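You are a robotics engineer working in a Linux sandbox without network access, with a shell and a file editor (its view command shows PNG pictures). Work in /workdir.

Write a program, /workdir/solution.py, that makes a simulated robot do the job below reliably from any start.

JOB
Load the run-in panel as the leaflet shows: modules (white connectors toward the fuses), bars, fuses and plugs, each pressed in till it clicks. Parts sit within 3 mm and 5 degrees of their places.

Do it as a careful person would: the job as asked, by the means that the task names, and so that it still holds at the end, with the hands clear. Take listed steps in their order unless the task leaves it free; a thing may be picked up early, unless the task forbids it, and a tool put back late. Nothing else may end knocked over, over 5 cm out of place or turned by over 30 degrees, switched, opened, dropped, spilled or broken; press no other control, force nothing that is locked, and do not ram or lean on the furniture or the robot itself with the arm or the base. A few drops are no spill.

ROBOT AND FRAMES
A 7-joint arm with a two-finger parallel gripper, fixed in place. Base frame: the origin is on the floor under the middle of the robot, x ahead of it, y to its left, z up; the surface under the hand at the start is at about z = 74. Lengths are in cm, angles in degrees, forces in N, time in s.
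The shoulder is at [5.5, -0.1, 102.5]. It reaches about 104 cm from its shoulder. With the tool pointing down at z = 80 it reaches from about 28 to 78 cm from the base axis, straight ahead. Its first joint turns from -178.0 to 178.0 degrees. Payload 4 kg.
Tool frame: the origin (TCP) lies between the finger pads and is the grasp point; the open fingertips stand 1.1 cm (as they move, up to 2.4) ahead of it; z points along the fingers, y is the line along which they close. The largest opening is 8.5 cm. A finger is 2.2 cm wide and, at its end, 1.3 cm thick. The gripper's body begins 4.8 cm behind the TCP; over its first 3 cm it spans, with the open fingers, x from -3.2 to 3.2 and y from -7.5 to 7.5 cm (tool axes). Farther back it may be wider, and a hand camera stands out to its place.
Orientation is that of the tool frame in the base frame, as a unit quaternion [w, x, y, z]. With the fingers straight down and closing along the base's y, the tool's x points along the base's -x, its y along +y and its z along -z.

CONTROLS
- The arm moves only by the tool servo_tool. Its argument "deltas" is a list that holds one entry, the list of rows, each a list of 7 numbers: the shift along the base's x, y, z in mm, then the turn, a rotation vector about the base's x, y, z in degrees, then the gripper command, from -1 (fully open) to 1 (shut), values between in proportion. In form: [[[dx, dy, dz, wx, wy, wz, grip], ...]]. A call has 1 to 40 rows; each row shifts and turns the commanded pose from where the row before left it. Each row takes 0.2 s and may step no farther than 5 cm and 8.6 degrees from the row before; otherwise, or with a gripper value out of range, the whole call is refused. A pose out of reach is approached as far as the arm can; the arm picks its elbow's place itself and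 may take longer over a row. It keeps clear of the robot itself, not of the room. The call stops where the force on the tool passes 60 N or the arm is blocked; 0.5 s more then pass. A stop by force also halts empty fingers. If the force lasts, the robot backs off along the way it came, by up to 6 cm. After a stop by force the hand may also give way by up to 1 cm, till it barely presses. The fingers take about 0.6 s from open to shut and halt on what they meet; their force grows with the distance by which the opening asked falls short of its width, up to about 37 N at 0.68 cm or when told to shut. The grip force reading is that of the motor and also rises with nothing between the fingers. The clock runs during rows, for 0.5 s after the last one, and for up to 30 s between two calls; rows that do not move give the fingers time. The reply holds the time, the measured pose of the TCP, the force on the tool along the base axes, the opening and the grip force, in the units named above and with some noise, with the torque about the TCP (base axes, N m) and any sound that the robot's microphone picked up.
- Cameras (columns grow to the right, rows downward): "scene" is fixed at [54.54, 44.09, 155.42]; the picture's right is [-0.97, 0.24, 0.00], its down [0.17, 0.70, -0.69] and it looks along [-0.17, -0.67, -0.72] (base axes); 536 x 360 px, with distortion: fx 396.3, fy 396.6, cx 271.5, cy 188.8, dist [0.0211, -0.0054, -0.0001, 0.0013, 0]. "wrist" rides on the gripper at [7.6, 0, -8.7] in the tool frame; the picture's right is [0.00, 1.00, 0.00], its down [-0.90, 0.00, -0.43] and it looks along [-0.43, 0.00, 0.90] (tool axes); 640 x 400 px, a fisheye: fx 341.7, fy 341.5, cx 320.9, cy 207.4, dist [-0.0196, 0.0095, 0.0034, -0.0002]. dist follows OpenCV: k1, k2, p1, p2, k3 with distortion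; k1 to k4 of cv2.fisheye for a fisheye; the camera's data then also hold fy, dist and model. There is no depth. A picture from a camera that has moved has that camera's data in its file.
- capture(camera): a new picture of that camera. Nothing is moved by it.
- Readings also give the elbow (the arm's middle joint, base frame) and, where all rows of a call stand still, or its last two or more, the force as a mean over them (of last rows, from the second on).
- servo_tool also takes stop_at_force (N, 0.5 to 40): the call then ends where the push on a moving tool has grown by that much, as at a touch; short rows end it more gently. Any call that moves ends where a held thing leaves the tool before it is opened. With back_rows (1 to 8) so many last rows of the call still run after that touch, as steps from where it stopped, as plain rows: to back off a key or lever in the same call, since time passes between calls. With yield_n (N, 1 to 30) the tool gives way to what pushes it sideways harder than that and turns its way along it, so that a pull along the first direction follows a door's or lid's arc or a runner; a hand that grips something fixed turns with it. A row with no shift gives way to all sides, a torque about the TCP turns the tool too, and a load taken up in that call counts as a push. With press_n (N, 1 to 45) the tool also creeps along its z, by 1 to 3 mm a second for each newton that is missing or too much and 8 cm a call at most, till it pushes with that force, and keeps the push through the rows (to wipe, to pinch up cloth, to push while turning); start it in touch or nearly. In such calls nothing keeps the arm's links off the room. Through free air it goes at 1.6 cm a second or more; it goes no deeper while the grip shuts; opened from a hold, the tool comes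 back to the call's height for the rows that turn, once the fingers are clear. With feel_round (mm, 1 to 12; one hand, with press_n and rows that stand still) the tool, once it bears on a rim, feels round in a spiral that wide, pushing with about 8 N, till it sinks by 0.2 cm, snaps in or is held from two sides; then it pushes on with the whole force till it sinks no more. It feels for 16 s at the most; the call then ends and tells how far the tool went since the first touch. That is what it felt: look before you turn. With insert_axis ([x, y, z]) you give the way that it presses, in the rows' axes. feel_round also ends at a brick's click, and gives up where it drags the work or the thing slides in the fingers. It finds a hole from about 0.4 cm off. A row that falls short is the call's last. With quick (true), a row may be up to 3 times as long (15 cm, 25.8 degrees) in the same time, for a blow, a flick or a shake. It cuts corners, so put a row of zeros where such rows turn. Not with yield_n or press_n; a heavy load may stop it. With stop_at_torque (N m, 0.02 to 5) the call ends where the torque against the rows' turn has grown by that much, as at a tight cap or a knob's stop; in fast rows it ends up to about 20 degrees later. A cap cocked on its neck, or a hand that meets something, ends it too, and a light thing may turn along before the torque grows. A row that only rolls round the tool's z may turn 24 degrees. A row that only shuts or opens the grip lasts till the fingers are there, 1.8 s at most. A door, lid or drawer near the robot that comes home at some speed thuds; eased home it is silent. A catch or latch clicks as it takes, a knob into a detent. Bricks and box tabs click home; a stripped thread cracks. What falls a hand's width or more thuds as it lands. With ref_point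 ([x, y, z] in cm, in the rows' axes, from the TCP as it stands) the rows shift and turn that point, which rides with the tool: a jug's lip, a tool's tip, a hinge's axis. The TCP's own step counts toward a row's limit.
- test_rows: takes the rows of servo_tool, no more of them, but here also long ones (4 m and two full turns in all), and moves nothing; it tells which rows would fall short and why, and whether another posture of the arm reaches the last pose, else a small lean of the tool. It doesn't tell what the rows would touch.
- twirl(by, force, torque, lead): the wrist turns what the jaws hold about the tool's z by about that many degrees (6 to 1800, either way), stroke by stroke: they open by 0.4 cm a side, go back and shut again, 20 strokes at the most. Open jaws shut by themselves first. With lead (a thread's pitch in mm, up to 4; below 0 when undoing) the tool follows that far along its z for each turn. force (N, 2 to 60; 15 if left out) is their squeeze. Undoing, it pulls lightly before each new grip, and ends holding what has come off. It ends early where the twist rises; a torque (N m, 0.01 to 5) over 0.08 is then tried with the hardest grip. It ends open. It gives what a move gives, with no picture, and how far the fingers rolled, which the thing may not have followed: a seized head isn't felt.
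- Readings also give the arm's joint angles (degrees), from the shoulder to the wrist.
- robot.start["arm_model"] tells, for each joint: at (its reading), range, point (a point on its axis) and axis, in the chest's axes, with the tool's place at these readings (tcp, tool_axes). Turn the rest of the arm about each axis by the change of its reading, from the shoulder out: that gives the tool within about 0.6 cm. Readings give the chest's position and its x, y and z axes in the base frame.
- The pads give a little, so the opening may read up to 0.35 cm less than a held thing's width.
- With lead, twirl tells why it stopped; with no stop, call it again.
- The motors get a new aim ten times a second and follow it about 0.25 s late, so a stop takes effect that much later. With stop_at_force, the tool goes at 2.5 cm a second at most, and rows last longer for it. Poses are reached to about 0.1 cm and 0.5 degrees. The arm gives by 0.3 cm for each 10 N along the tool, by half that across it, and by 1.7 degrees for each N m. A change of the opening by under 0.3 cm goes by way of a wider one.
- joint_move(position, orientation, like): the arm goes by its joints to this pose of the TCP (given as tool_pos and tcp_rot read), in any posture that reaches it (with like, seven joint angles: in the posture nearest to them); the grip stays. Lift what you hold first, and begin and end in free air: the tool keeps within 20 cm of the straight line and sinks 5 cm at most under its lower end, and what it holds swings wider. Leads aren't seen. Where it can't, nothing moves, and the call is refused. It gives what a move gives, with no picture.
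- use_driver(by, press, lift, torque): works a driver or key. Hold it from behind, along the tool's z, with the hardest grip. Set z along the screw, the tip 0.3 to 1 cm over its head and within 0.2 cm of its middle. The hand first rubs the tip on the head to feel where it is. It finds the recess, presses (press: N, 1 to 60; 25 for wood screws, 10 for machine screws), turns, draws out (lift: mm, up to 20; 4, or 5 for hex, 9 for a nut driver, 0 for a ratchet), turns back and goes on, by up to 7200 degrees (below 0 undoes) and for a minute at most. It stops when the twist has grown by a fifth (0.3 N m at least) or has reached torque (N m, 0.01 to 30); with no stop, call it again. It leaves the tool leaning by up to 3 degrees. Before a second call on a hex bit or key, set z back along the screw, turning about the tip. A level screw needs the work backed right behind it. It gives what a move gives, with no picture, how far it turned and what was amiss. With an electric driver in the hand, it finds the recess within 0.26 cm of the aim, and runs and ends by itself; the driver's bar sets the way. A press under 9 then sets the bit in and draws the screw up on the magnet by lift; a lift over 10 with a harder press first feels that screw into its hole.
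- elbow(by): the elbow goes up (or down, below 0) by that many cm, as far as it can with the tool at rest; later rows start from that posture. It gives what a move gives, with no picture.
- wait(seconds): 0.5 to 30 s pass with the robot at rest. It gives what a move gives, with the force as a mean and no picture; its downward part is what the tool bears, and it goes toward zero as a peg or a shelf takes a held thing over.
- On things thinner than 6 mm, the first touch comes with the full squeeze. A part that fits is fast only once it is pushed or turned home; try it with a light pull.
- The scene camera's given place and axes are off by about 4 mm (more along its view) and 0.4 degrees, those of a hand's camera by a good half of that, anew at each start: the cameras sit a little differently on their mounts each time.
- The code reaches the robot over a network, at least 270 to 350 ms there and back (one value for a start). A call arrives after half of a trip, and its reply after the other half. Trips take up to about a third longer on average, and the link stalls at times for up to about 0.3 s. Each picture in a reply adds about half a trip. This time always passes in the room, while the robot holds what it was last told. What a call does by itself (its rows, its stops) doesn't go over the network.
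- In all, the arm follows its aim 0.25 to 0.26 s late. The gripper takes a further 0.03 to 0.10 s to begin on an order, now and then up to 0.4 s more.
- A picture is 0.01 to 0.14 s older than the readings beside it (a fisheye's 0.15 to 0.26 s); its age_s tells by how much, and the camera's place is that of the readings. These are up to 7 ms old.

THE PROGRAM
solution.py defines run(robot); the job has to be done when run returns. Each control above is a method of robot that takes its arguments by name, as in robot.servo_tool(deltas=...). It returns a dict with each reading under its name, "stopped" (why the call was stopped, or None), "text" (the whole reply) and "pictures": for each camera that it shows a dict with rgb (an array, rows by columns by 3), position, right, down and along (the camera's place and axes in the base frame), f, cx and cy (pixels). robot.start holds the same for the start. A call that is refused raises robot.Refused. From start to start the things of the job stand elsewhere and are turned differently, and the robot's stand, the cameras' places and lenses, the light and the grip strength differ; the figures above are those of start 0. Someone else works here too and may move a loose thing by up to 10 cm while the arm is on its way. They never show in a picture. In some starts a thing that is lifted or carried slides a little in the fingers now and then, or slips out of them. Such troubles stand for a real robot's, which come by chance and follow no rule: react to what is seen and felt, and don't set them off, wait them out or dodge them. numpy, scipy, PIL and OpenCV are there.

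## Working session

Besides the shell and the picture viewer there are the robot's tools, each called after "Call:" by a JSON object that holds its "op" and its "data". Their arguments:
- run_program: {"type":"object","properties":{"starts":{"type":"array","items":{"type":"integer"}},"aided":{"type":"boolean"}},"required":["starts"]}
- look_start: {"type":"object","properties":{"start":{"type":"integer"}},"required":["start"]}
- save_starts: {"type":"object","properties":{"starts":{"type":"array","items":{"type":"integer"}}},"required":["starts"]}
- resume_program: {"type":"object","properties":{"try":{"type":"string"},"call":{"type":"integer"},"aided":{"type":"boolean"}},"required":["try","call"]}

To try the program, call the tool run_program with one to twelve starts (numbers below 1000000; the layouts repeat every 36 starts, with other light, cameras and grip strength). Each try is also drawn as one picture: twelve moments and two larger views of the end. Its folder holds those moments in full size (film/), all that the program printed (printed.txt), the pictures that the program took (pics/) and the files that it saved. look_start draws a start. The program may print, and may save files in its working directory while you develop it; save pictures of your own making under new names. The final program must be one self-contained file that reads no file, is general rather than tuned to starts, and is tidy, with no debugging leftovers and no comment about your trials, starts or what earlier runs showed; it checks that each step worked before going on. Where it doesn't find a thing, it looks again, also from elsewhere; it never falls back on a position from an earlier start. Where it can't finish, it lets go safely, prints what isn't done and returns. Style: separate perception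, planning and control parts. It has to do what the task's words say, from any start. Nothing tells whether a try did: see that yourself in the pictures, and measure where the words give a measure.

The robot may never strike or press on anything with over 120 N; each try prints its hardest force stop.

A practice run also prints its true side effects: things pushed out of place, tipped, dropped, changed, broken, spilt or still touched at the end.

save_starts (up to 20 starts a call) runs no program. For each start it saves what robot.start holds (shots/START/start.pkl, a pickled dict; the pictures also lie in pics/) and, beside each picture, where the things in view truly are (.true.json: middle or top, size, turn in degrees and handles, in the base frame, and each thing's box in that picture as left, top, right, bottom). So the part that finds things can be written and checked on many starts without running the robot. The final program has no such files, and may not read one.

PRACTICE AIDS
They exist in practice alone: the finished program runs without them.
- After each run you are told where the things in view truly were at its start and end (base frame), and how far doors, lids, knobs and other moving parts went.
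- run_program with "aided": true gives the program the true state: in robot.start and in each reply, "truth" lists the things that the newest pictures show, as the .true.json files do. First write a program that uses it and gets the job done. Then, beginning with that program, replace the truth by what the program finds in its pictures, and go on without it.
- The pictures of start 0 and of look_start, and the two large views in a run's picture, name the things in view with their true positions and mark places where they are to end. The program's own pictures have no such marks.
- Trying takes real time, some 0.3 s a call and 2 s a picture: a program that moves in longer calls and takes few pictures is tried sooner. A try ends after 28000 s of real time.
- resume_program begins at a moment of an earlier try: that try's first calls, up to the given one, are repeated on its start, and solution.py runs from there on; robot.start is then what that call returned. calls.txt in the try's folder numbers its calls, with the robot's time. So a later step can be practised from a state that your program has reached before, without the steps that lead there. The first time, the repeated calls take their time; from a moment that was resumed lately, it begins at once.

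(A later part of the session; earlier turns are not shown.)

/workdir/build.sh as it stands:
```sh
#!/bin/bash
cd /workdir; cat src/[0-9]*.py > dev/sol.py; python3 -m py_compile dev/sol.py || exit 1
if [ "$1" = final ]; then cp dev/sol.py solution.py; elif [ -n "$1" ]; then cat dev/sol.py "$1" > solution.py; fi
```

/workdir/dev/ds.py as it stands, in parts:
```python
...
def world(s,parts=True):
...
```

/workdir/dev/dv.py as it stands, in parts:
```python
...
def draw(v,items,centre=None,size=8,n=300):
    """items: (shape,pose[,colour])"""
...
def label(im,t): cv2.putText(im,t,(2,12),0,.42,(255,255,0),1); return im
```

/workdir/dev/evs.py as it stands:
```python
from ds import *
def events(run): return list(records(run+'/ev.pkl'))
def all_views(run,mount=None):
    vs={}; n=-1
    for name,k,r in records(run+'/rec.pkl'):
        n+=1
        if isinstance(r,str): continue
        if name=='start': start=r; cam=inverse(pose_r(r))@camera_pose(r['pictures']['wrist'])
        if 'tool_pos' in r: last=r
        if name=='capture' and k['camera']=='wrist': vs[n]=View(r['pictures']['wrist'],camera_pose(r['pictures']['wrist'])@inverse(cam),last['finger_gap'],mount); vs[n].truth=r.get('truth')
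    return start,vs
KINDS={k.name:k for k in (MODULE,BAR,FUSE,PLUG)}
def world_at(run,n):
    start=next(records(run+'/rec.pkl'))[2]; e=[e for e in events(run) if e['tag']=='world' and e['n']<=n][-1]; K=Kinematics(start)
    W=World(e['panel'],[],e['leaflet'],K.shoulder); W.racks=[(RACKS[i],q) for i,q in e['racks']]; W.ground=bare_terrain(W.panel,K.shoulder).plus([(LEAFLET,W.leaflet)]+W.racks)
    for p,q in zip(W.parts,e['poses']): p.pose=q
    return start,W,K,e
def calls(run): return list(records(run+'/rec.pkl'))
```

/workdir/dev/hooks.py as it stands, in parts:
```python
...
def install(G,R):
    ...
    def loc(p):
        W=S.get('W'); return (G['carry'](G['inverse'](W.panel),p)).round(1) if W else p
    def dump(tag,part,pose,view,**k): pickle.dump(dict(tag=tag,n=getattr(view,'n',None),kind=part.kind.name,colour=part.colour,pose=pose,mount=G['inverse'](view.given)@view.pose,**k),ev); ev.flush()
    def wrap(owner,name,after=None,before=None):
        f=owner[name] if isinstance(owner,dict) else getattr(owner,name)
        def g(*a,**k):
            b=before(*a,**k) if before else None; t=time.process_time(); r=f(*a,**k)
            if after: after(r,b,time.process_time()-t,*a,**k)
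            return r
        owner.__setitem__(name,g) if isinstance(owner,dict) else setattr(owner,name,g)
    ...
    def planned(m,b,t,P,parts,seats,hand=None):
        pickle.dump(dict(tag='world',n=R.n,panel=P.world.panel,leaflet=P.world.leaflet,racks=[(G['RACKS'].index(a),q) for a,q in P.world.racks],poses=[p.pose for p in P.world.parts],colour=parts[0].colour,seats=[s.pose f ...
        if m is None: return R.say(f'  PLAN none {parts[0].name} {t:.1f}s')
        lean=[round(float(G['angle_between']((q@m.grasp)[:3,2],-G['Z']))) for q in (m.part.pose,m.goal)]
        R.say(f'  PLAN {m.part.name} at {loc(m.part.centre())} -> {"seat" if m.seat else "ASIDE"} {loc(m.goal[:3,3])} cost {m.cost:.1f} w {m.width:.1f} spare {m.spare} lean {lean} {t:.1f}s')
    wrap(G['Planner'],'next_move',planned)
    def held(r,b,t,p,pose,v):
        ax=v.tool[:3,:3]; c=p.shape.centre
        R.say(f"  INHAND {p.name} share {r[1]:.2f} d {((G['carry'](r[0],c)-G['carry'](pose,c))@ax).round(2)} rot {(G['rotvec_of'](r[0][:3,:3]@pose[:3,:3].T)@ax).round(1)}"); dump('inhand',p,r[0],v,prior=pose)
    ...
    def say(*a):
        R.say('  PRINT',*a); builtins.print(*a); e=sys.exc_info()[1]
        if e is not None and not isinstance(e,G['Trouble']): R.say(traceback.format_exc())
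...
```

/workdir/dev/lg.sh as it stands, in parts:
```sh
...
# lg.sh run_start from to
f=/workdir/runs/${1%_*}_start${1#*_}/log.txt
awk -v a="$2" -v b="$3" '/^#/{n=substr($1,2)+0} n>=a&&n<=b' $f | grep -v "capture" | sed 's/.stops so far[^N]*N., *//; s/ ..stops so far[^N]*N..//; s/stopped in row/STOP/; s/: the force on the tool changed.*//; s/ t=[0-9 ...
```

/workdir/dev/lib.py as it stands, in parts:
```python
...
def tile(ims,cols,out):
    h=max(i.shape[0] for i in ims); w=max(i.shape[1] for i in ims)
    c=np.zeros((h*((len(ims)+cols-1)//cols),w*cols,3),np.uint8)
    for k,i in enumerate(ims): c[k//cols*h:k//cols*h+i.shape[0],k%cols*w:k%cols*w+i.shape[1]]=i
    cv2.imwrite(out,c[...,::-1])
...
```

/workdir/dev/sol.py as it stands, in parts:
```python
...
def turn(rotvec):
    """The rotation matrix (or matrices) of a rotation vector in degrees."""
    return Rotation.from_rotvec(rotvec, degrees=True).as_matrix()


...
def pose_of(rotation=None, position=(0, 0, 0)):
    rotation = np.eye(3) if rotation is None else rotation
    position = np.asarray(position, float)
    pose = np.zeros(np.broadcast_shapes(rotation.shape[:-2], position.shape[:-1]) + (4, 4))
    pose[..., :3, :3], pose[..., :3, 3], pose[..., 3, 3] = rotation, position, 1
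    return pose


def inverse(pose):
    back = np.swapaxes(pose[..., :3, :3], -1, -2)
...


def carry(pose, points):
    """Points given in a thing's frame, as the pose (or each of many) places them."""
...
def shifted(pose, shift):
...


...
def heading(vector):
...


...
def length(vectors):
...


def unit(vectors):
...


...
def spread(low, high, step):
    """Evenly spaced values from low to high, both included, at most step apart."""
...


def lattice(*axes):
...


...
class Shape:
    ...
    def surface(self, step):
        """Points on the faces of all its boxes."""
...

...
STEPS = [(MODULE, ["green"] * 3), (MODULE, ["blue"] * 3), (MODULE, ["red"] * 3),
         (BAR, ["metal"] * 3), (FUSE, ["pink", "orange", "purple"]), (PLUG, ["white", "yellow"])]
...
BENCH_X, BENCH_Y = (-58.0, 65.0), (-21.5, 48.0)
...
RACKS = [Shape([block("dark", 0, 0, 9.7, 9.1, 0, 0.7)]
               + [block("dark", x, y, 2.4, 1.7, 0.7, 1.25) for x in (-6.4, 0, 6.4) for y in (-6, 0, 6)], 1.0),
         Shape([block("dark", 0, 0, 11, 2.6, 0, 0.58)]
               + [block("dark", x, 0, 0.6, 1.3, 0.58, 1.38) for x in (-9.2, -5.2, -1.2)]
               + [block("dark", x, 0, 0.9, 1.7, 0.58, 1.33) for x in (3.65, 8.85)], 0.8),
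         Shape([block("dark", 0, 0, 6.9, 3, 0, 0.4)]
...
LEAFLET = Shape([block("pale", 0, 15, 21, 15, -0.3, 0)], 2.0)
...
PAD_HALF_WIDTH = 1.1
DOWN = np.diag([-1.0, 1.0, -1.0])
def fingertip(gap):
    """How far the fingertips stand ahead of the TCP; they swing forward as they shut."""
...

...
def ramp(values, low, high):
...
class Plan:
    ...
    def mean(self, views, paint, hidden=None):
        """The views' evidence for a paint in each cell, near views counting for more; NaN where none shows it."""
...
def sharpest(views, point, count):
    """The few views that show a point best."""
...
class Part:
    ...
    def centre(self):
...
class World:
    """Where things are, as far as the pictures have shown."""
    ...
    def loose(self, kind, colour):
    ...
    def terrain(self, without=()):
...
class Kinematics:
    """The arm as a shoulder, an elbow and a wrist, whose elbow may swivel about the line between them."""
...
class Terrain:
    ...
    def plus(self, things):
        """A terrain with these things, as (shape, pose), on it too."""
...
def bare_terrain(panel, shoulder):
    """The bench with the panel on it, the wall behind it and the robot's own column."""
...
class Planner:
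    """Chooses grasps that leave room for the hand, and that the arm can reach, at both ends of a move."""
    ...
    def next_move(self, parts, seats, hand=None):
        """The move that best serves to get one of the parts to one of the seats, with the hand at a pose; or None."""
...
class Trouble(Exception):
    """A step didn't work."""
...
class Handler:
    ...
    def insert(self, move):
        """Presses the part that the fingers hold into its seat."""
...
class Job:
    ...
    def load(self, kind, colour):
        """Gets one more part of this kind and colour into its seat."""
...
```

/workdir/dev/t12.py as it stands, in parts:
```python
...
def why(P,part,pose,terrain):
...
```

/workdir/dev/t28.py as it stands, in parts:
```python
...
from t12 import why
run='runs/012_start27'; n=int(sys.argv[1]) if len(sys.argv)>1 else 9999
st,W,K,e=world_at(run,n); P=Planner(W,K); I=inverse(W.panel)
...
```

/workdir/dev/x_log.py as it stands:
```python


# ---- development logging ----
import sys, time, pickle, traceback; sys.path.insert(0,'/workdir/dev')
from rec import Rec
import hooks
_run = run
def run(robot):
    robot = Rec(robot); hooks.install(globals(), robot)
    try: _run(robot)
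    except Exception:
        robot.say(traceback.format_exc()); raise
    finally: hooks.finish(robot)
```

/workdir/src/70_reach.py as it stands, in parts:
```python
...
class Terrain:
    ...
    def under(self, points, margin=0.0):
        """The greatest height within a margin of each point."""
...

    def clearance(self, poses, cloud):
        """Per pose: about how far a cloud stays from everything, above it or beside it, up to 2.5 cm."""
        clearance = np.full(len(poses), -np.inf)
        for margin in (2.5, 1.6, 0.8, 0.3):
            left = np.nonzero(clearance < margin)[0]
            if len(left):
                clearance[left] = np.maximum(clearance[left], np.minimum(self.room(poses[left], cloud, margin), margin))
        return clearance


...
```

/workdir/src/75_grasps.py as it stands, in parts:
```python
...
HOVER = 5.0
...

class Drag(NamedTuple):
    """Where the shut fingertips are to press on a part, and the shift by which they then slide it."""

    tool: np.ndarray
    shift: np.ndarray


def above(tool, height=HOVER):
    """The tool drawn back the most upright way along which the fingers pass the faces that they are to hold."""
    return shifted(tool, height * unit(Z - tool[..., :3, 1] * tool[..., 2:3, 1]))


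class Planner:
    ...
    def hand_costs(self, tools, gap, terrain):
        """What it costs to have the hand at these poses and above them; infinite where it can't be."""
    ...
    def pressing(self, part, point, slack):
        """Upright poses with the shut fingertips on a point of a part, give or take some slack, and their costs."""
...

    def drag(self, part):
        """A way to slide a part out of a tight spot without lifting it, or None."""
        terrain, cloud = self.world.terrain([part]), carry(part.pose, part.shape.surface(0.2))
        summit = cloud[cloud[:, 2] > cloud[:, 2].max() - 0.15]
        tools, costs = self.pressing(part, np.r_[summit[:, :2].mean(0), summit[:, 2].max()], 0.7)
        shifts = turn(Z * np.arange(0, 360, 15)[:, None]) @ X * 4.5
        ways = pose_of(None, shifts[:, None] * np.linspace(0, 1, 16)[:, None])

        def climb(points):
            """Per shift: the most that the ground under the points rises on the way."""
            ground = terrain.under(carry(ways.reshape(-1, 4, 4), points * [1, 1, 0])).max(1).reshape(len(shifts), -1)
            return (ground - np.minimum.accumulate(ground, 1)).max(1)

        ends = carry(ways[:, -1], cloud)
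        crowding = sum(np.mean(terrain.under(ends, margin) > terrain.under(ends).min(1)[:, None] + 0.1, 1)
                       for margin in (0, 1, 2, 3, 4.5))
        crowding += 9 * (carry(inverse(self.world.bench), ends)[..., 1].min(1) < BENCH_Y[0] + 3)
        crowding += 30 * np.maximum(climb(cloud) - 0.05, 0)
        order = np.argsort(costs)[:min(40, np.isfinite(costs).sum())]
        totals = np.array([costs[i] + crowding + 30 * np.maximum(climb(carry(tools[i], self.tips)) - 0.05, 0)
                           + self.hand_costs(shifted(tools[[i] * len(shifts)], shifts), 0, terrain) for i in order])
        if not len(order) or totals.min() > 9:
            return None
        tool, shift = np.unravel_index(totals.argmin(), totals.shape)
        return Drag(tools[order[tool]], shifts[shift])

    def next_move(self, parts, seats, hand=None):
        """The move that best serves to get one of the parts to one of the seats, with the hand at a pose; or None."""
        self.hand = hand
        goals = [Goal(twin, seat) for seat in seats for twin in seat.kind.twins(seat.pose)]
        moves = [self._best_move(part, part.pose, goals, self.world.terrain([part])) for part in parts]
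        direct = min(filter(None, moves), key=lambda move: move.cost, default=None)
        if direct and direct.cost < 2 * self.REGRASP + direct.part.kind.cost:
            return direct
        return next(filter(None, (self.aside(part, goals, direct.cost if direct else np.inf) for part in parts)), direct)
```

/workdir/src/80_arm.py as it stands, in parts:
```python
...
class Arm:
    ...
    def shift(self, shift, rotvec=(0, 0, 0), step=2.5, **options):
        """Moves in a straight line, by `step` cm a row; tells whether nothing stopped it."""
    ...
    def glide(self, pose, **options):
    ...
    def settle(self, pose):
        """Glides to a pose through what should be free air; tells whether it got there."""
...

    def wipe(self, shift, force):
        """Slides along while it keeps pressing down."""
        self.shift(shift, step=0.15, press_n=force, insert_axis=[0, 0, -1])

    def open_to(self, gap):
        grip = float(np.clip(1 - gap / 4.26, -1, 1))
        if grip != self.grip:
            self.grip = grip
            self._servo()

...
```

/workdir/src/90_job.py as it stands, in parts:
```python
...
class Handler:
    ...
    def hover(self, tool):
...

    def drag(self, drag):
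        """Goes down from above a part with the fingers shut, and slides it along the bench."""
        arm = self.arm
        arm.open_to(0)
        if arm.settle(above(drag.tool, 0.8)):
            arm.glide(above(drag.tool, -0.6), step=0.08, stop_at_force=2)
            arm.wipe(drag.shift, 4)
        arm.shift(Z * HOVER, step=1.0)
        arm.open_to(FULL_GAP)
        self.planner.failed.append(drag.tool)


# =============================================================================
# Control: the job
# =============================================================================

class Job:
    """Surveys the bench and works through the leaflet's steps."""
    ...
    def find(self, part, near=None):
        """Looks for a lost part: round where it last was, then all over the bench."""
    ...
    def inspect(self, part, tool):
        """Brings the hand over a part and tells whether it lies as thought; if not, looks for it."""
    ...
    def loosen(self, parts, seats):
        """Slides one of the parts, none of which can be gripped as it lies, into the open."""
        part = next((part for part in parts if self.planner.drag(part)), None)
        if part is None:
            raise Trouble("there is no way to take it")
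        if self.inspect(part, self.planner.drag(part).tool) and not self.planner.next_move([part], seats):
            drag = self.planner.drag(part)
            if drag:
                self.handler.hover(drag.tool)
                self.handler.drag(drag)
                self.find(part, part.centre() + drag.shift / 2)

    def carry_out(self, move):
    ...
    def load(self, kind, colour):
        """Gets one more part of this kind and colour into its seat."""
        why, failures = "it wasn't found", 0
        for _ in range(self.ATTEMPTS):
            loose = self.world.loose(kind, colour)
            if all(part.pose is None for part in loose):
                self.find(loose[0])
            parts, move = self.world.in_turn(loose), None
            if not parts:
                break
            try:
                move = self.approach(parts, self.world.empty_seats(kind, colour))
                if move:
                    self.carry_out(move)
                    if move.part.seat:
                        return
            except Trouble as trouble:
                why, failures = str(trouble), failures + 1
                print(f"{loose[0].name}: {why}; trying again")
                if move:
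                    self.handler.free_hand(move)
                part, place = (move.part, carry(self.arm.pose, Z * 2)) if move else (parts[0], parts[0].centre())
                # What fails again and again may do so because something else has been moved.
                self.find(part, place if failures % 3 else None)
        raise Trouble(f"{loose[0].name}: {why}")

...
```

```bash
cd /workdir; cat > dev/t38.py <<'E'
"""tight cases: build worlds, save as pickles for the push planner; draws them"""
from evs import *
cases=[]; ims=[]
def add(name,st,W,p,v):
    cases.append((name,st,W.panel,W.leaflet,[(RACKS.index(a),q) for a,q in W.racks],[q.pose for q in W.parts],W.parts.index(p)))
    ims.append(label(draw(v,[(p.shape,p.pose)],size=16,n=330),name+' '+p.name)); print(name,p.name,carry(inverse(W.panel),p.centre()).round(1),p.pose[2,:3].round(2))
for s,col in ((7,'orange'),(7,'white'),(11,'green'),(17,'pink'),(25,'white')):
    st,W,vs,tr=world(s); P=Planner(W,Kinematics(st)); seats=W.seats
    order=[c for k,cs in STEPS for c in cs]
    for p in W.parts[:order.index(col)]: p.pose=None
    ps=[p for p in W.parts if p.colour==col]; free=[x for x in seats if x.colour==col and x.kind is ps[0].kind]
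    p=[p for p in ps if len(ps)==1 or P.next_move([p],free) is None][0]
    add(str(s),st,W,p,sharpest(vs,p.centre(),1)[0])
for r,n,col in (('013_start30',459,'purple'),('013_start35',478,'yellow'),('013_start7',526,'white'),('012_start27',-1,None),('012_start17',-1,None)):
    run='runs/'+r
    if n<0:
        n=0
        for l in open(run+'/log.txt'):
            if l[0]=='#': n=int(l.split()[0][1:])
            if 'PLAN none' in l: col=l.split()[2]; break
    st,W,K,e=world_at(run,n); _,vs=all_views(run,[x for x in events(run) if x['tag']!='world'][0]['mount'])
    p=[p for p in W.parts if p.colour==col][0]
    add(r.replace('start',''),st,W,p,sharpest([v for k,v in vs.items() if k<=n and (k>n-30 or k<60)],p.centre(),1)[0])
pickle.dump(cases,open('dev/tight.pkl','wb')); tile(ims,5,'v/a.png')
E
OMP_NUM_THREADS=1 python3 dev/t38.py
```

```text
7 orange fuse [21.5  1.8 -0.6] [ 0.88  0.32 -0.34]
7 white plug [34.5  3.9 -0.6] [ 1.  0. -0.]
11 green module [-18.2   6.1  -0.1] [0.1  0.41 0.91]
17 pink fuse [22.   1.4 -0.8] [ 0.96  0.26 -0.09]
25 white plug [-9.5 37.3  0.1] [-0. -0.  1.]
013_30 purple fuse [ 6.8 11.6 -0.6] [-0.73  0.   -0.69]
013_35 yellow plug [24.9 10.4  0.1] [ 0.01  1.   -0.05]
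013_7 white plug [34.4  3.9 -0.6] [1. 0. 0.]Traceback (most recent call last):
  File "/workdir/dev/t38.py", line 22, in <module>
    p=[p for p in W.parts if p.colour==col][0]
      ~~~~~~~~~~~~~~~~~~~~~~~~~~~~~~~~~~~~~^^^
IndexError: list index out of range
```

View /workdir/v/a.png

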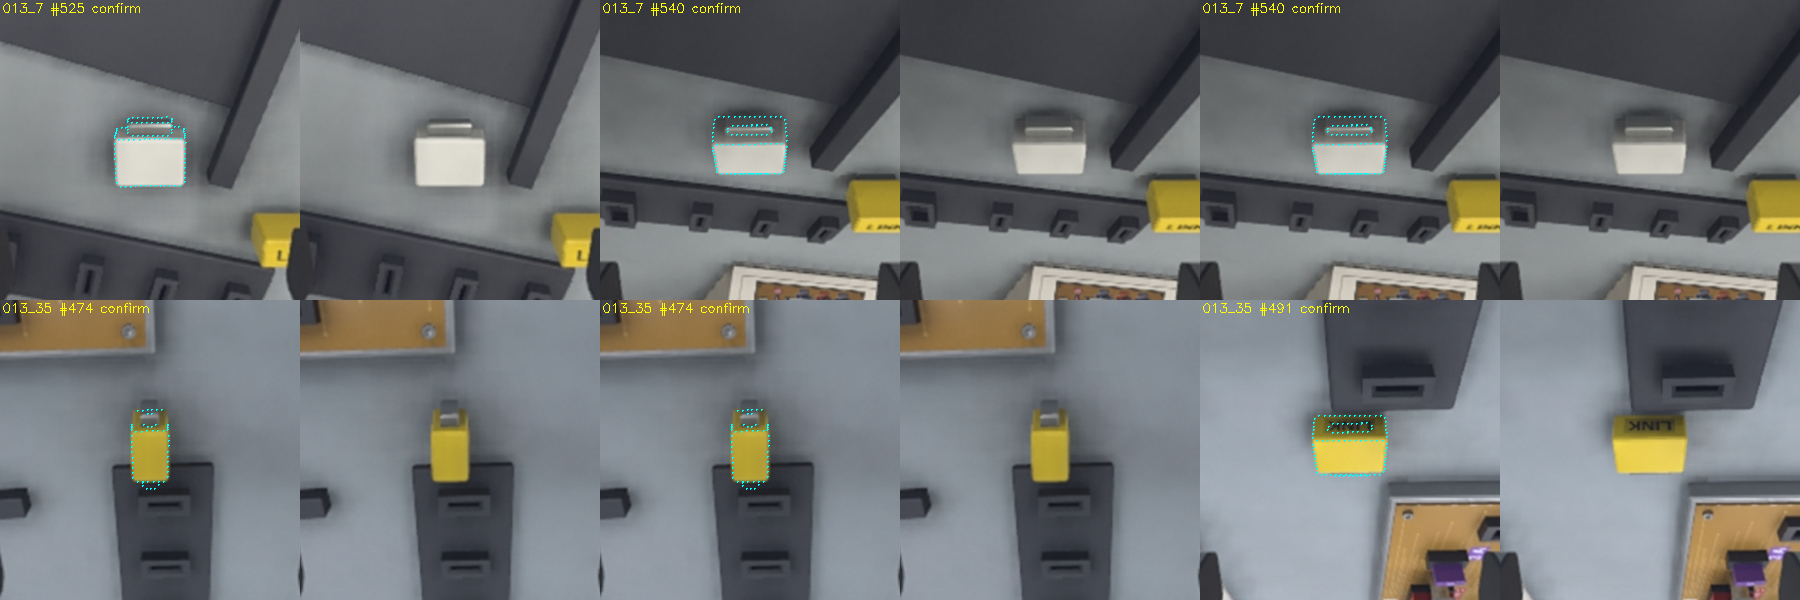

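```bash
cd /workdir; grep -m1 "PLAN none" runs/012_start27/log.txt runs/012_start17/log.txt; sed -i "s/p=\[p for p in W.parts if p.colour==col\]\[0\]/p=[p for p in W.parts if p.colour==col.replace('bar','metal')][0]/; s/('012_start27',-1,None),//" dev/t38.py; OMP_NUM_THREADS=1 python3 dev/t38.py | tail -1
```

```text
runs/012_start27/log.txt:  PLAN none bar 1.6s
runs/012_start17/log.txt:  PLAN none pink fuse 1.4s
012_17 pink fuse [22.   1.4 -0.8] [-0.95 -0.29 -0.11]
```

View /workdir/v/a.png

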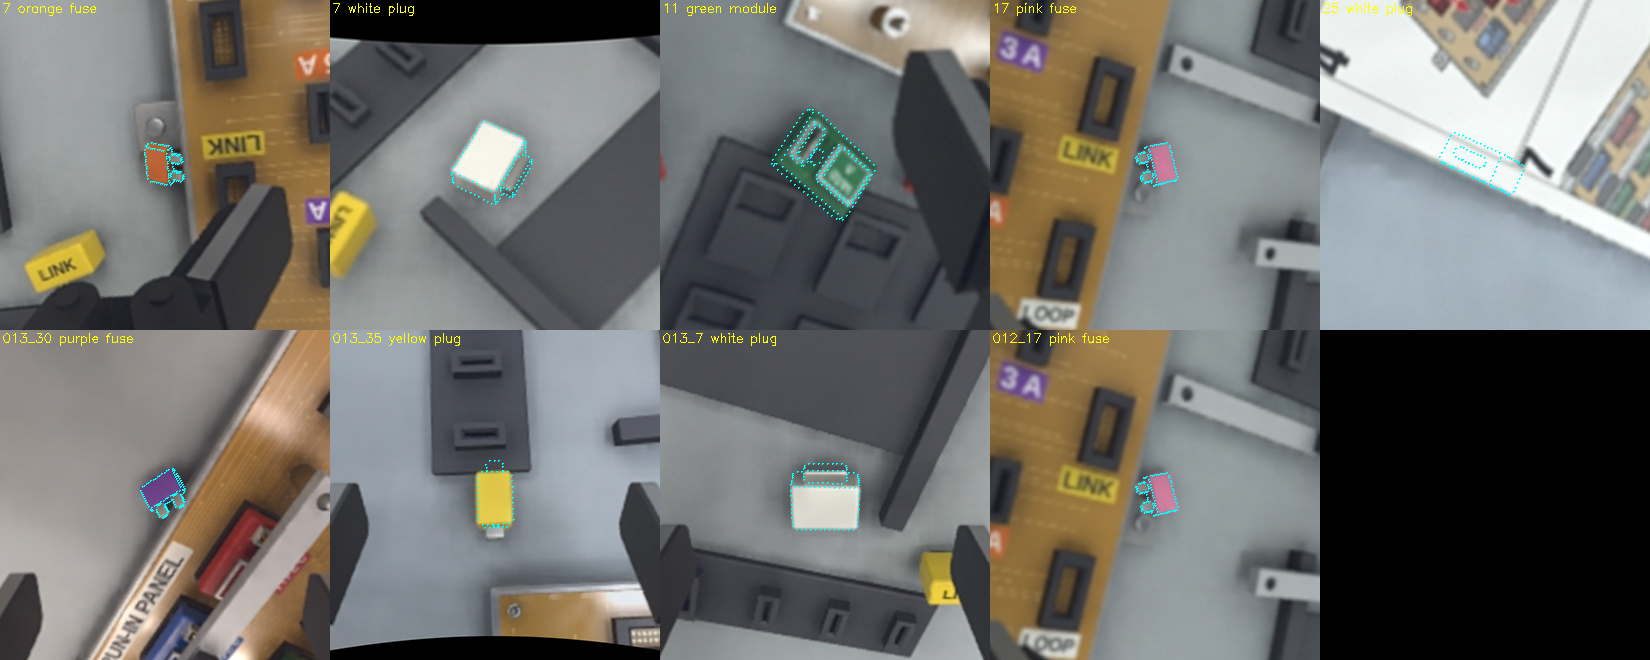

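```bash
cd /workdir; cat dev/t12.py | head -30; cat > dev/tight.py <<'E'
from evs import *
def tight():
    for name,st,panel,leaflet,racks,poses,i in pickle.load(open('dev/tight.pkl','rb')):
        if name in ('25','012_17','7') and not (name=='7' and i<15): continue
        K=Kinematics(st); W=World(panel,[],leaflet,K.shoulder); W.racks=[(RACKS[j],q) for j,q in racks]; W.ground=bare_terrain(panel,K.shoulder).plus([(LEAFLET,leaflet)]+W.racks)
        for p,q in zip(W.parts,poses): p.pose=q
        yield name,W,Planner(W,K),W.parts[i]
E
cat > /tmp/a.py <<'E'
import sys; sys.path.insert(0,'/workdir/dev')
from tight import *
from t12 import why
for name,W,P,p in tight():
    print(name,p.name,why(P,p,p.pose,W.terrain([p])))
    print([(q.name,carry(inverse(W.panel),q.centre()).round(1).tolist()) for q in W.parts if q.pose is not None and q is not p and length(q.centre()-p.centre())<9])
E
OMP_NUM_THREADS=1 python3 /tmp/a.py; grep -A12 -m1 "PLAN none" runs/012_start17/log.txt | grep -v capture | cut -c1-150
```

```text
from ds import *
import sol
def why(P,part,pose,terrain):
    o=''
    for g in P._grasps(part):
        c,sp=P._pad_costs(g,slice(None),pose,terrain,0.02 if part.kind is FUSE else .12); k=np.nonzero(np.isfinite(c))[0]
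        o+=f'\n     w{g.width:.1f} n={len(g.poses)} pads ok {len(k)}'
        if not len(k): continue
        order=k[np.argsort((c+g.costs)[k])]; order=order[np.unique(g.groups[order],return_index=True)[1]]
        for sgn in (0,180):
            T=pose@g.poses[order]@pose_of(turn(Z*sgn)); ik=np.isfinite(P.kinematics.solve(above(T),T)[1]); h=P.hand_costs(T,g.width+.56,terrain)
            o+='\n       '+' '.join(f"{angle_between(t[:3,2],-Z):.0f}:"+('IK' if not i else 'x' if not np.isfinite(x) else f'{x+y:.1f}') for t,i,x,y in zip(T,ik,h,(c+g.costs)[order]))
    return o
if __name__=='__main__':
  ims=[]
  for a in sys.argv[1:]:
    s,name=a.split(':'); s=int(s)
    st,W,vs,tr=world(s); seats=read_labels(W.panel,vs); P=Planner(W,Kinematics(st))
    for p in W.parts:
        if p.colour==name: break
        p.pose=None
    for p in W.parts:
        if p.colour==name:
            T=W.terrain([p]); goals=[Goal(t,x) for x in seats if x.colour==name for t in x.kind.twins(x.pose)]
            m=P._best_move(p,p.pose,goals,T)
            if m is None or m.cost>6:
                print(a,'at',carry(inverse(W.panel),p.centre()).round(1),'r',length((p.centre()-P.kinematics.shoulder)[:2]).round(0),'up',p.pose[2,:3].round(2),why(P,p,p.pose,T))
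                ims+=[label(draw(v,[(p.shape,p.pose)],size=14,n=300),f'{s} {p.name}') for v in sharpest(vs,p.centre(),1)]
  tile(ims,6,'v/a.png')
7 orange fuse 
     w1.9 n=17704 pads ok 0
     w0.5 n=9804 pads ok 0
     w1.9 n=19536 pads ok 0
[('yellow plug', [26.8, 6.0, 0.1])]
11 green module 
     w3.2 n=14448 pads ok 10
       28:x 25:x 24:x 26:x
       28:x 25:x 24:x 26:x
     w4.6 n=14928 pads ok 4
       58:IK
       58:IK
[('red module', [-15.5, 0.2, -0.4])]
17 pink fuse 
     w1.9 n=17704 pads ok 0
     w0.5 n=9804 pads ok 0
     w1.9 n=19536 pads ok 0
[]
013_30 purple fuse 
     w1.9 n=17704 pads ok 0
     w0.5 n=9804 pads ok 0
     w1.9 n=19536 pads ok 0
[('blue module', [-0.0, 6.6, 1.0]), ('red module', [6.2, 6.6, 1.0])]
013_35 yellow plug 
     w1.5 n=12664 pads ok 2795
       57:x 50:x 42:x 35:0.6 27:0.5 20:0.3 12:0.2 5:0.1 3:0.1 10:0.2 18:0.3 25:0.4 33:0.6 40:0.9 48:x 55:x
       57:x 50:1.4 42:0.9 35:0.6 27:0.5 20:0.3 12:0.2 5:0.1 3:0.1 10:0.2 18:0.3 25:0.5 33:x 40:x 48:x 55:x
     w3.1 n=11992 pads ok 0
[]
013_7 white plug 
     w1.5 n=12664 pads ok 0
     w3.1 n=11992 pads ok 0
[('yellow plug', [26.8, 6.0, 0.1])]
  PLAN none pink fuse 1.4s
#275 joint [-1, 0, -1, 0, 1, 0, 0]  t=685.6 p=[44.86, -21.65, 82.56] F=[-0.7, -0.7, 0.5] gap=8.48 [-30, 34, -1, 104, 0, 41, -86] 
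  CONFIRM pink fuse True [-0.05  0.01 -0.03] [-0.4  0.3  1.7] share 0.49 up [-0.96 -0.26 -0.11] 0.6s
  PLAN none pink fuse 1.9s
#277 joint [0, 0, 0, 0, 0, 0, 0]  t=697.2 p=[44.91, -21.65, 82.57] F=[-0.4, -0.6, 0.0] gap=8.48 [-29, 34, 0, 104, 0, 41, 36] 
#278 servo [0.0, 0.0, 0.0]  t=698.9 p=[44.89, -21.62, 82.57] F=[-0.5, -0.6, -0.1] gap=0.01  ['mean force: [-0.08, -0.13, 0.05]']
#279 servo [-0.0, 0.0, -42.0] {'stop_at_force': 6} t=701.5 p=[44.85, -21.72, 78.36] F=[-0.9, 0.5, -0.5] gap=0.01  
#280 servo [-0.0, 0.0, -14.0] {'stop_at_force': 2} t=705.7 p=[44.99, -21.66, 77.28] F=[-0.6, -1.5, 0.4] gap=0.01  ['stopped in row 17: the force on th
#281 servo [11.6, -43.5, 0.0] {'press_n': 4, 'insert_axis': [0, 0, -1]} t=712.8 p=[46.17, -25.81, 76.39] F=[-0.9, 3.6, 4.7] gap=0.01  
#282 servo [0.0, 0.0, 50.0]  t=714.8 p=[46.16, -25.87, 81.29] F=[-0.7, -0.1, -0.7] gap=0.01  
#283 servo [0.0, 0.0, 0.0]  t=716.5 p=[46.15, -25.89, 81.26] F=[-0.5, -0.4, 0.3] gap=8.54  ['mean force: [0.02, 0.11, 0.16]']
#284 joint [-1, 0, -1, 0, 0, 0, 0]  t=718.4 p=[46.48, -19.56, 88.7] F=[0.5, -0.4, 0.2] gap=8.54 [-24, 23, -1, 112, 8, 33, 50] 
```

```bash
cd /workdir; python3 - <<'E'
p='src/75_grasps.py'; s=open(p).read()
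a=s.index('class Drag('); b=s.index('def above(')
s=s[:a]+'''class Drag(NamedTuple):
    """Where the shut fingertips go, on top of a part or beside it, and the shift by which they then slide it."""

    cost: float
    tool: np.ndarray
    shift: np.ndarray
    on_top: bool


'''+s[b:]
a=s.index('    def drag(self, part):'); b=s.index('    def next_move(')
s=s[:a]+'''    def _drags_on_top(self, part, cloud, shifts, terrain):
        """Per shift: the best way to slide a part by pressing on its top."""
        summit = cloud[cloud[:, 2] > cloud[:, 2].max() - 0.15]
        tools, costs = self.pressing(part, np.r_[summit[:, :2].mean(0), summit[:, 2].max()], 0.7)
        order = np.argsort(costs)[:40]
        # What stands tall rolls or jams under the fingers.
        tall = 4 * ramp(np.ptp(cloud[:, 2]), 0.8, 1.6)
        totals = np.array([tall + costs[i] + 30 * terrain.rise(carry(tools[i], self.tips), shifts)
                           + self.hand_costs(shifted(tools[[i] * len(shifts)], shifts), 0, terrain) for i in order])
        return [Drag(total.min(), tools[order[total.argmin()]], shift, True) for total, shift in zip(totals.T, shifts)]

    def _drag_beside(self, part, cloud, shift, terrain, standing):
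        """The best way to push a part by a shift from its side; `standing` is the terrain with the part on it."""
        frame = pose_of(turn(Z * heading(shift)), part.centre() * [1, 1, 0])
        along, across, height = carry(inverse(frame), cloud).T
        tools, costs = [], []
        for yaw, side in itertools.product((0, 90, 180, 270), (-0.8, 0, 0.8)):
            deep, wide = (1.3, PAD_HALF_WIDTH) if yaw % 180 else (PAD_HALF_WIDTH, 1.3)
            back = along[np.abs(across - side) < wide + 0.25].min() - deep - 0.35
            lane = lattice(spread(back - deep, back + deep + length(shift), 0.2), spread(side - wide, side + wide, 0.2), [0])
            floor = terrain.under(carry(frame, lane), 0.1).max() + 0.15
            overlap = height[np.abs(across - side) < wide - 0.2].max() - floor
            tools.append(frame @ pose_of(turn(Z * yaw) @ DOWN, [back, side, floor + fingertip(0)]))
            costs.append(abs(side) + 2 * ramp(overlap, 0.8, 0.25) if overlap > 0.25 else np.inf)
        tools = np.array(tools)
        costs = costs + self.hand_costs(tools, 0, standing) + self.hand_costs(shifted(tools, shift), 0, terrain)
        return Drag(costs.min(), tools[costs.argmin()], shift, False)

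    def drag(self, part):
        """A way to slide a part out of a tight spot without lifting it, or None."""
        terrain, cloud = self.world.terrain([part]), carry(part.pose, part.shape.surface(0.2))
        shifts = np.vstack([turn(Z * np.arange(0, 360, 15)[:, None]) @ X * far for far in (2.5, 4.5)])
        ends = cloud + shifts[:, None]
        crowding = sum(np.mean(terrain.under(ends, margin) > terrain.under(ends).min(1)[:, None] + 0.1, 1)
                       for margin in (0, 0.5, 1, 2, 3, 4.5))
        crowding += 30 * terrain.rise(cloud, shifts)
        crowding += 9 * (carry(inverse(self.world.bench), ends)[..., 1].min(1) < BENCH_Y[0] + 3)
        standing = self.world.terrain()
        beside = [self._drag_beside(part, cloud, shift, terrain, standing) for shift in shifts]
        drags = self._drags_on_top(part, cloud, shifts, terrain) + beside
        totals = np.tile(crowding, 2) + [drag.cost for drag in drags]
        return drags[totals.argmin()] if totals.min() < 14 else None

'''+s[b:]
open(p,'w').write(s)
p='src/70_reach.py'; s=open(p).read()
s=s.replace('''    def clearance(self, poses, cloud):''','''    def rise(self, points, shifts):
        """Per shift: the most that the ground under some points rises as they slide by it."""
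        ways = shifts[:, None, None] * np.linspace(0, 1, 16)[:, None, None]
        ground = self.under(points + ways).max(-1)
        return np.maximum((ground - np.minimum.accumulate(ground, 1)).max(1) - 0.05, 0)

    def clearance(self, poses, cloud):''')
open(p,'w').write(s)
p='src/80_arm.py'; s=open(p).read()
a=s.index('    def wipe('); b=s.index('    def open_to(')
s=s[:a]+s[b:]
open(p,'w').write(s)
p='src/90_job.py'; s=open(p).read()
a=s.index('    def drag(self, drag):'); b=s.index('        arm.shift(Z * HOVER, step=1.0)')
s=s[:a]+'''    def drag(self, drag):
        """Goes down with the fingers shut, onto a part or beside it, and slides it along the bench."""
        arm = self.arm
        arm.open_to(0)
        if not drag.on_top:
            if arm.settle(above(drag.tool, 1.5)) and arm.glide(drag.tool, step=0.12, stop_at_force=2.5):
                arm.shift(drag.shift, step=0.2, stop_at_force=8)
                arm.shift(-0.4 * unit(drag.shift))
        elif arm.settle(above(drag.tool, 0.6)):
            # A part that leans on something sinks as it comes free, so the fingers feel for it again and again.
            for _ in range(4):
                if arm.force[2] < 2.5:
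                    arm.shift(-Z * 1.2, step=0.08, stop_at_force=2)
                    arm.shift(-Z * (4 - arm.force[2]) / arm.STIFFNESS / 10)
                if not arm.shift(drag.shift / 4, step=0.15, stop_at_force=9):
                    break
'''+s[b:]
s=s.replace("self.handler.hover(drag.tool)","self.handler.hover(drag.tool)")
open(p,'w').write(s)
E
./build.sh; cat > dev/t39.py <<'E'
from tight import *
ims=[]
for name,W,P,p in tight():
    t=time.time(); d=P.drag(p); I=inverse(W.panel); t=time.time()-t
    if d is None: print(name,'none'); continue
    print(name,p.name,carry(I,p.centre()).round(1),f'cost {d.cost:.1f}','top' if d.on_top else 'side',carry(I@d.tool,Z*fingertip(0)).round(2),round(heading((I@d.tool)[:3,0])),(I[:3,:3]@d.shift).round(1),f'{t:.1f}s')
    g=np.linspace(-9,9,360); c=p.centre(); pts=c+g[None,:,None]*X-g[:,None,None]*Y
    im=cv2.applyColorMap(np.uint8(np.clip((W.terrain().under(pts)-74)*70,0,255)),cv2.COLORMAP_VIRIDIS)[...,::-1].copy()
    f=lambda q:np.int32(np.c_[(q[:,0]-c[0]+9)*20,(9-(q[:,1]-c[1]))*20])
    box=carry(d.tool,np.array([[-1.1,-1.3,0],[1.1,-1.3,0],[1.1,1.3,0],[-1.1,1.3,0]]))
    cv2.polylines(im,[f(box)],True,(255,0,0),2); cv2.polylines(im,[f(box+d.shift)],True,(255,255,255),1); ims.append(label(im,name))
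tile(ims,3,'v/a.png')
E
OMP_NUM_THREADS=1 python3 dev/t39.py
```

```text
7 orange fuse [21.5  1.8 -0.6] cost 4.0 top [21.68  1.27 -0.  ] -2 [ 4.5 -0.  -0. ] 4.4s
11 green module [-18.2   6.1  -0.1] cost 0.0 side [-20.25   2.66  -0.  ] -120 [2.3 3.9 0. ] 4.6s
17 pink fuse [22.   1.4 -0.8] cost 1.4 top [22.5   0.83 -0.31] -83 [4.3 1.2 0. ] 3.2s
013_30 purple fuse [ 6.8 11.6 -0.6] cost 3.5 top [ 6.48 10.99  0.11] 123 [-0.   4.5 -0. ] 3.1s
013_35 yellow plug [24.9 10.4  0.1] cost 0.1 side [26.19  8.12 -0.67] -60 [-2.2  3.9 -0. ] 3.9s
013_7 white plug [34.4  3.9 -0.6] cost 0.1 side [33.59  0.75 -0.85] 75 [ 0.6  2.4 -0. ] 4.4s
```

View /workdir/v/a.png

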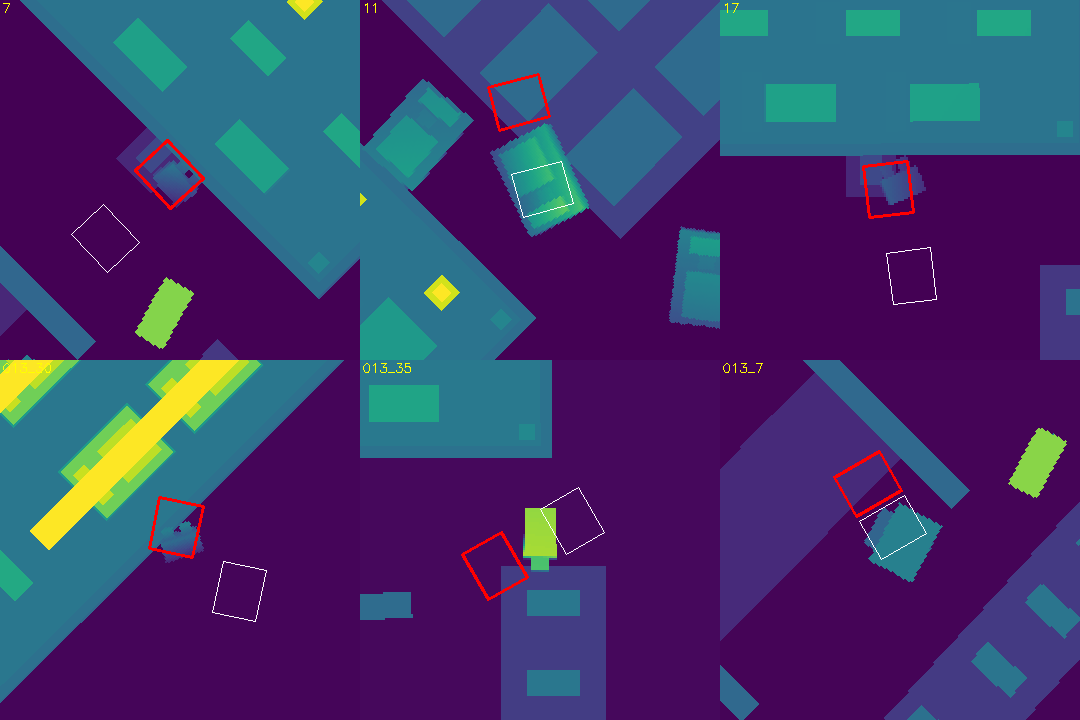

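```bash
cd /workdir; python3 - <<'E'
p='src/75_grasps.py'; s=open(p).read()
s=s.replace('''    cost: float
    tool: np.ndarray
    shift: np.ndarray
    on_top: bool''','''    cost: float
    part: Part
    tool: np.ndarray
    shift: np.ndarray
    on_top: bool''')
s=s.replace("[Drag(total.min(), tools[order[total.argmin()]], shift, True) for total, shift in zip(totals.T, shifts)]","[Drag(total.min(), part, tools[order[total.argmin()]], shift, True) for total, shift in zip(totals.T, shifts)]")
s=s.replace("Drag(costs.min(), tools[costs.argmin()], shift, False)","Drag(costs.min(), part, tools[costs.argmin()], shift, False)")
open(p,'w').write(s)
p='src/90_job.py'; s=open(p).read()
s=s.replace('''        part = next((part for part in parts if self.planner.drag(part)), None)
        if part is None:
            raise Trouble("there is no way to take it")
        if self.inspect(part, self.planner.drag(part).tool) and not self.planner.next_move([part], seats):
            drag = self.planner.drag(part)
            if drag:
                self.handler.hover(drag.tool)
                self.handler.drag(drag)
                self.find(part, part.centre() + drag.shift / 2)
''','''        drag = next(filter(None, map(self.planner.drag, parts)), None)
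        if drag is None:
            raise Trouble("there is no way to take it")
        if self.inspect(drag.part, drag.tool) and not self.planner.next_move([drag.part], seats):
            drag = self.planner.drag(drag.part)
            if drag:
                self.handler.hover(drag.tool)
                self.handler.drag(drag)
                self.find(drag.part, drag.part.centre() + drag.shift / 2)
''')
s=s.replace('''        why, failures = "it wasn't found", 0''','''        why, failures = "it couldn't be taken", 0''')
s=s.replace('''            if not parts:
                break
''','''            if not parts:
                raise Trouble(f"{loose[0].name}: it wasn't found")
''')
open(p,'w').write(s)
p='dev/hooks.py'; s=open(p).read()
s=s.replace("    def held(r,b,t,p,pose,v):","    wrap(G['Handler'],'drag',None,lambda H,d:R.say(f'  DRAG {d.part.name} top {d.on_top} cost {d.cost:.1f} at {loc(d.part.centre())} by {d.shift.round(1)}'))\n    def held(r,b,t,p,pose,v):")
open(p,'w').write(s)
E
./build.sh dev/x_log.py; cp -r src snap/src_05
```

```text
(no output)
```

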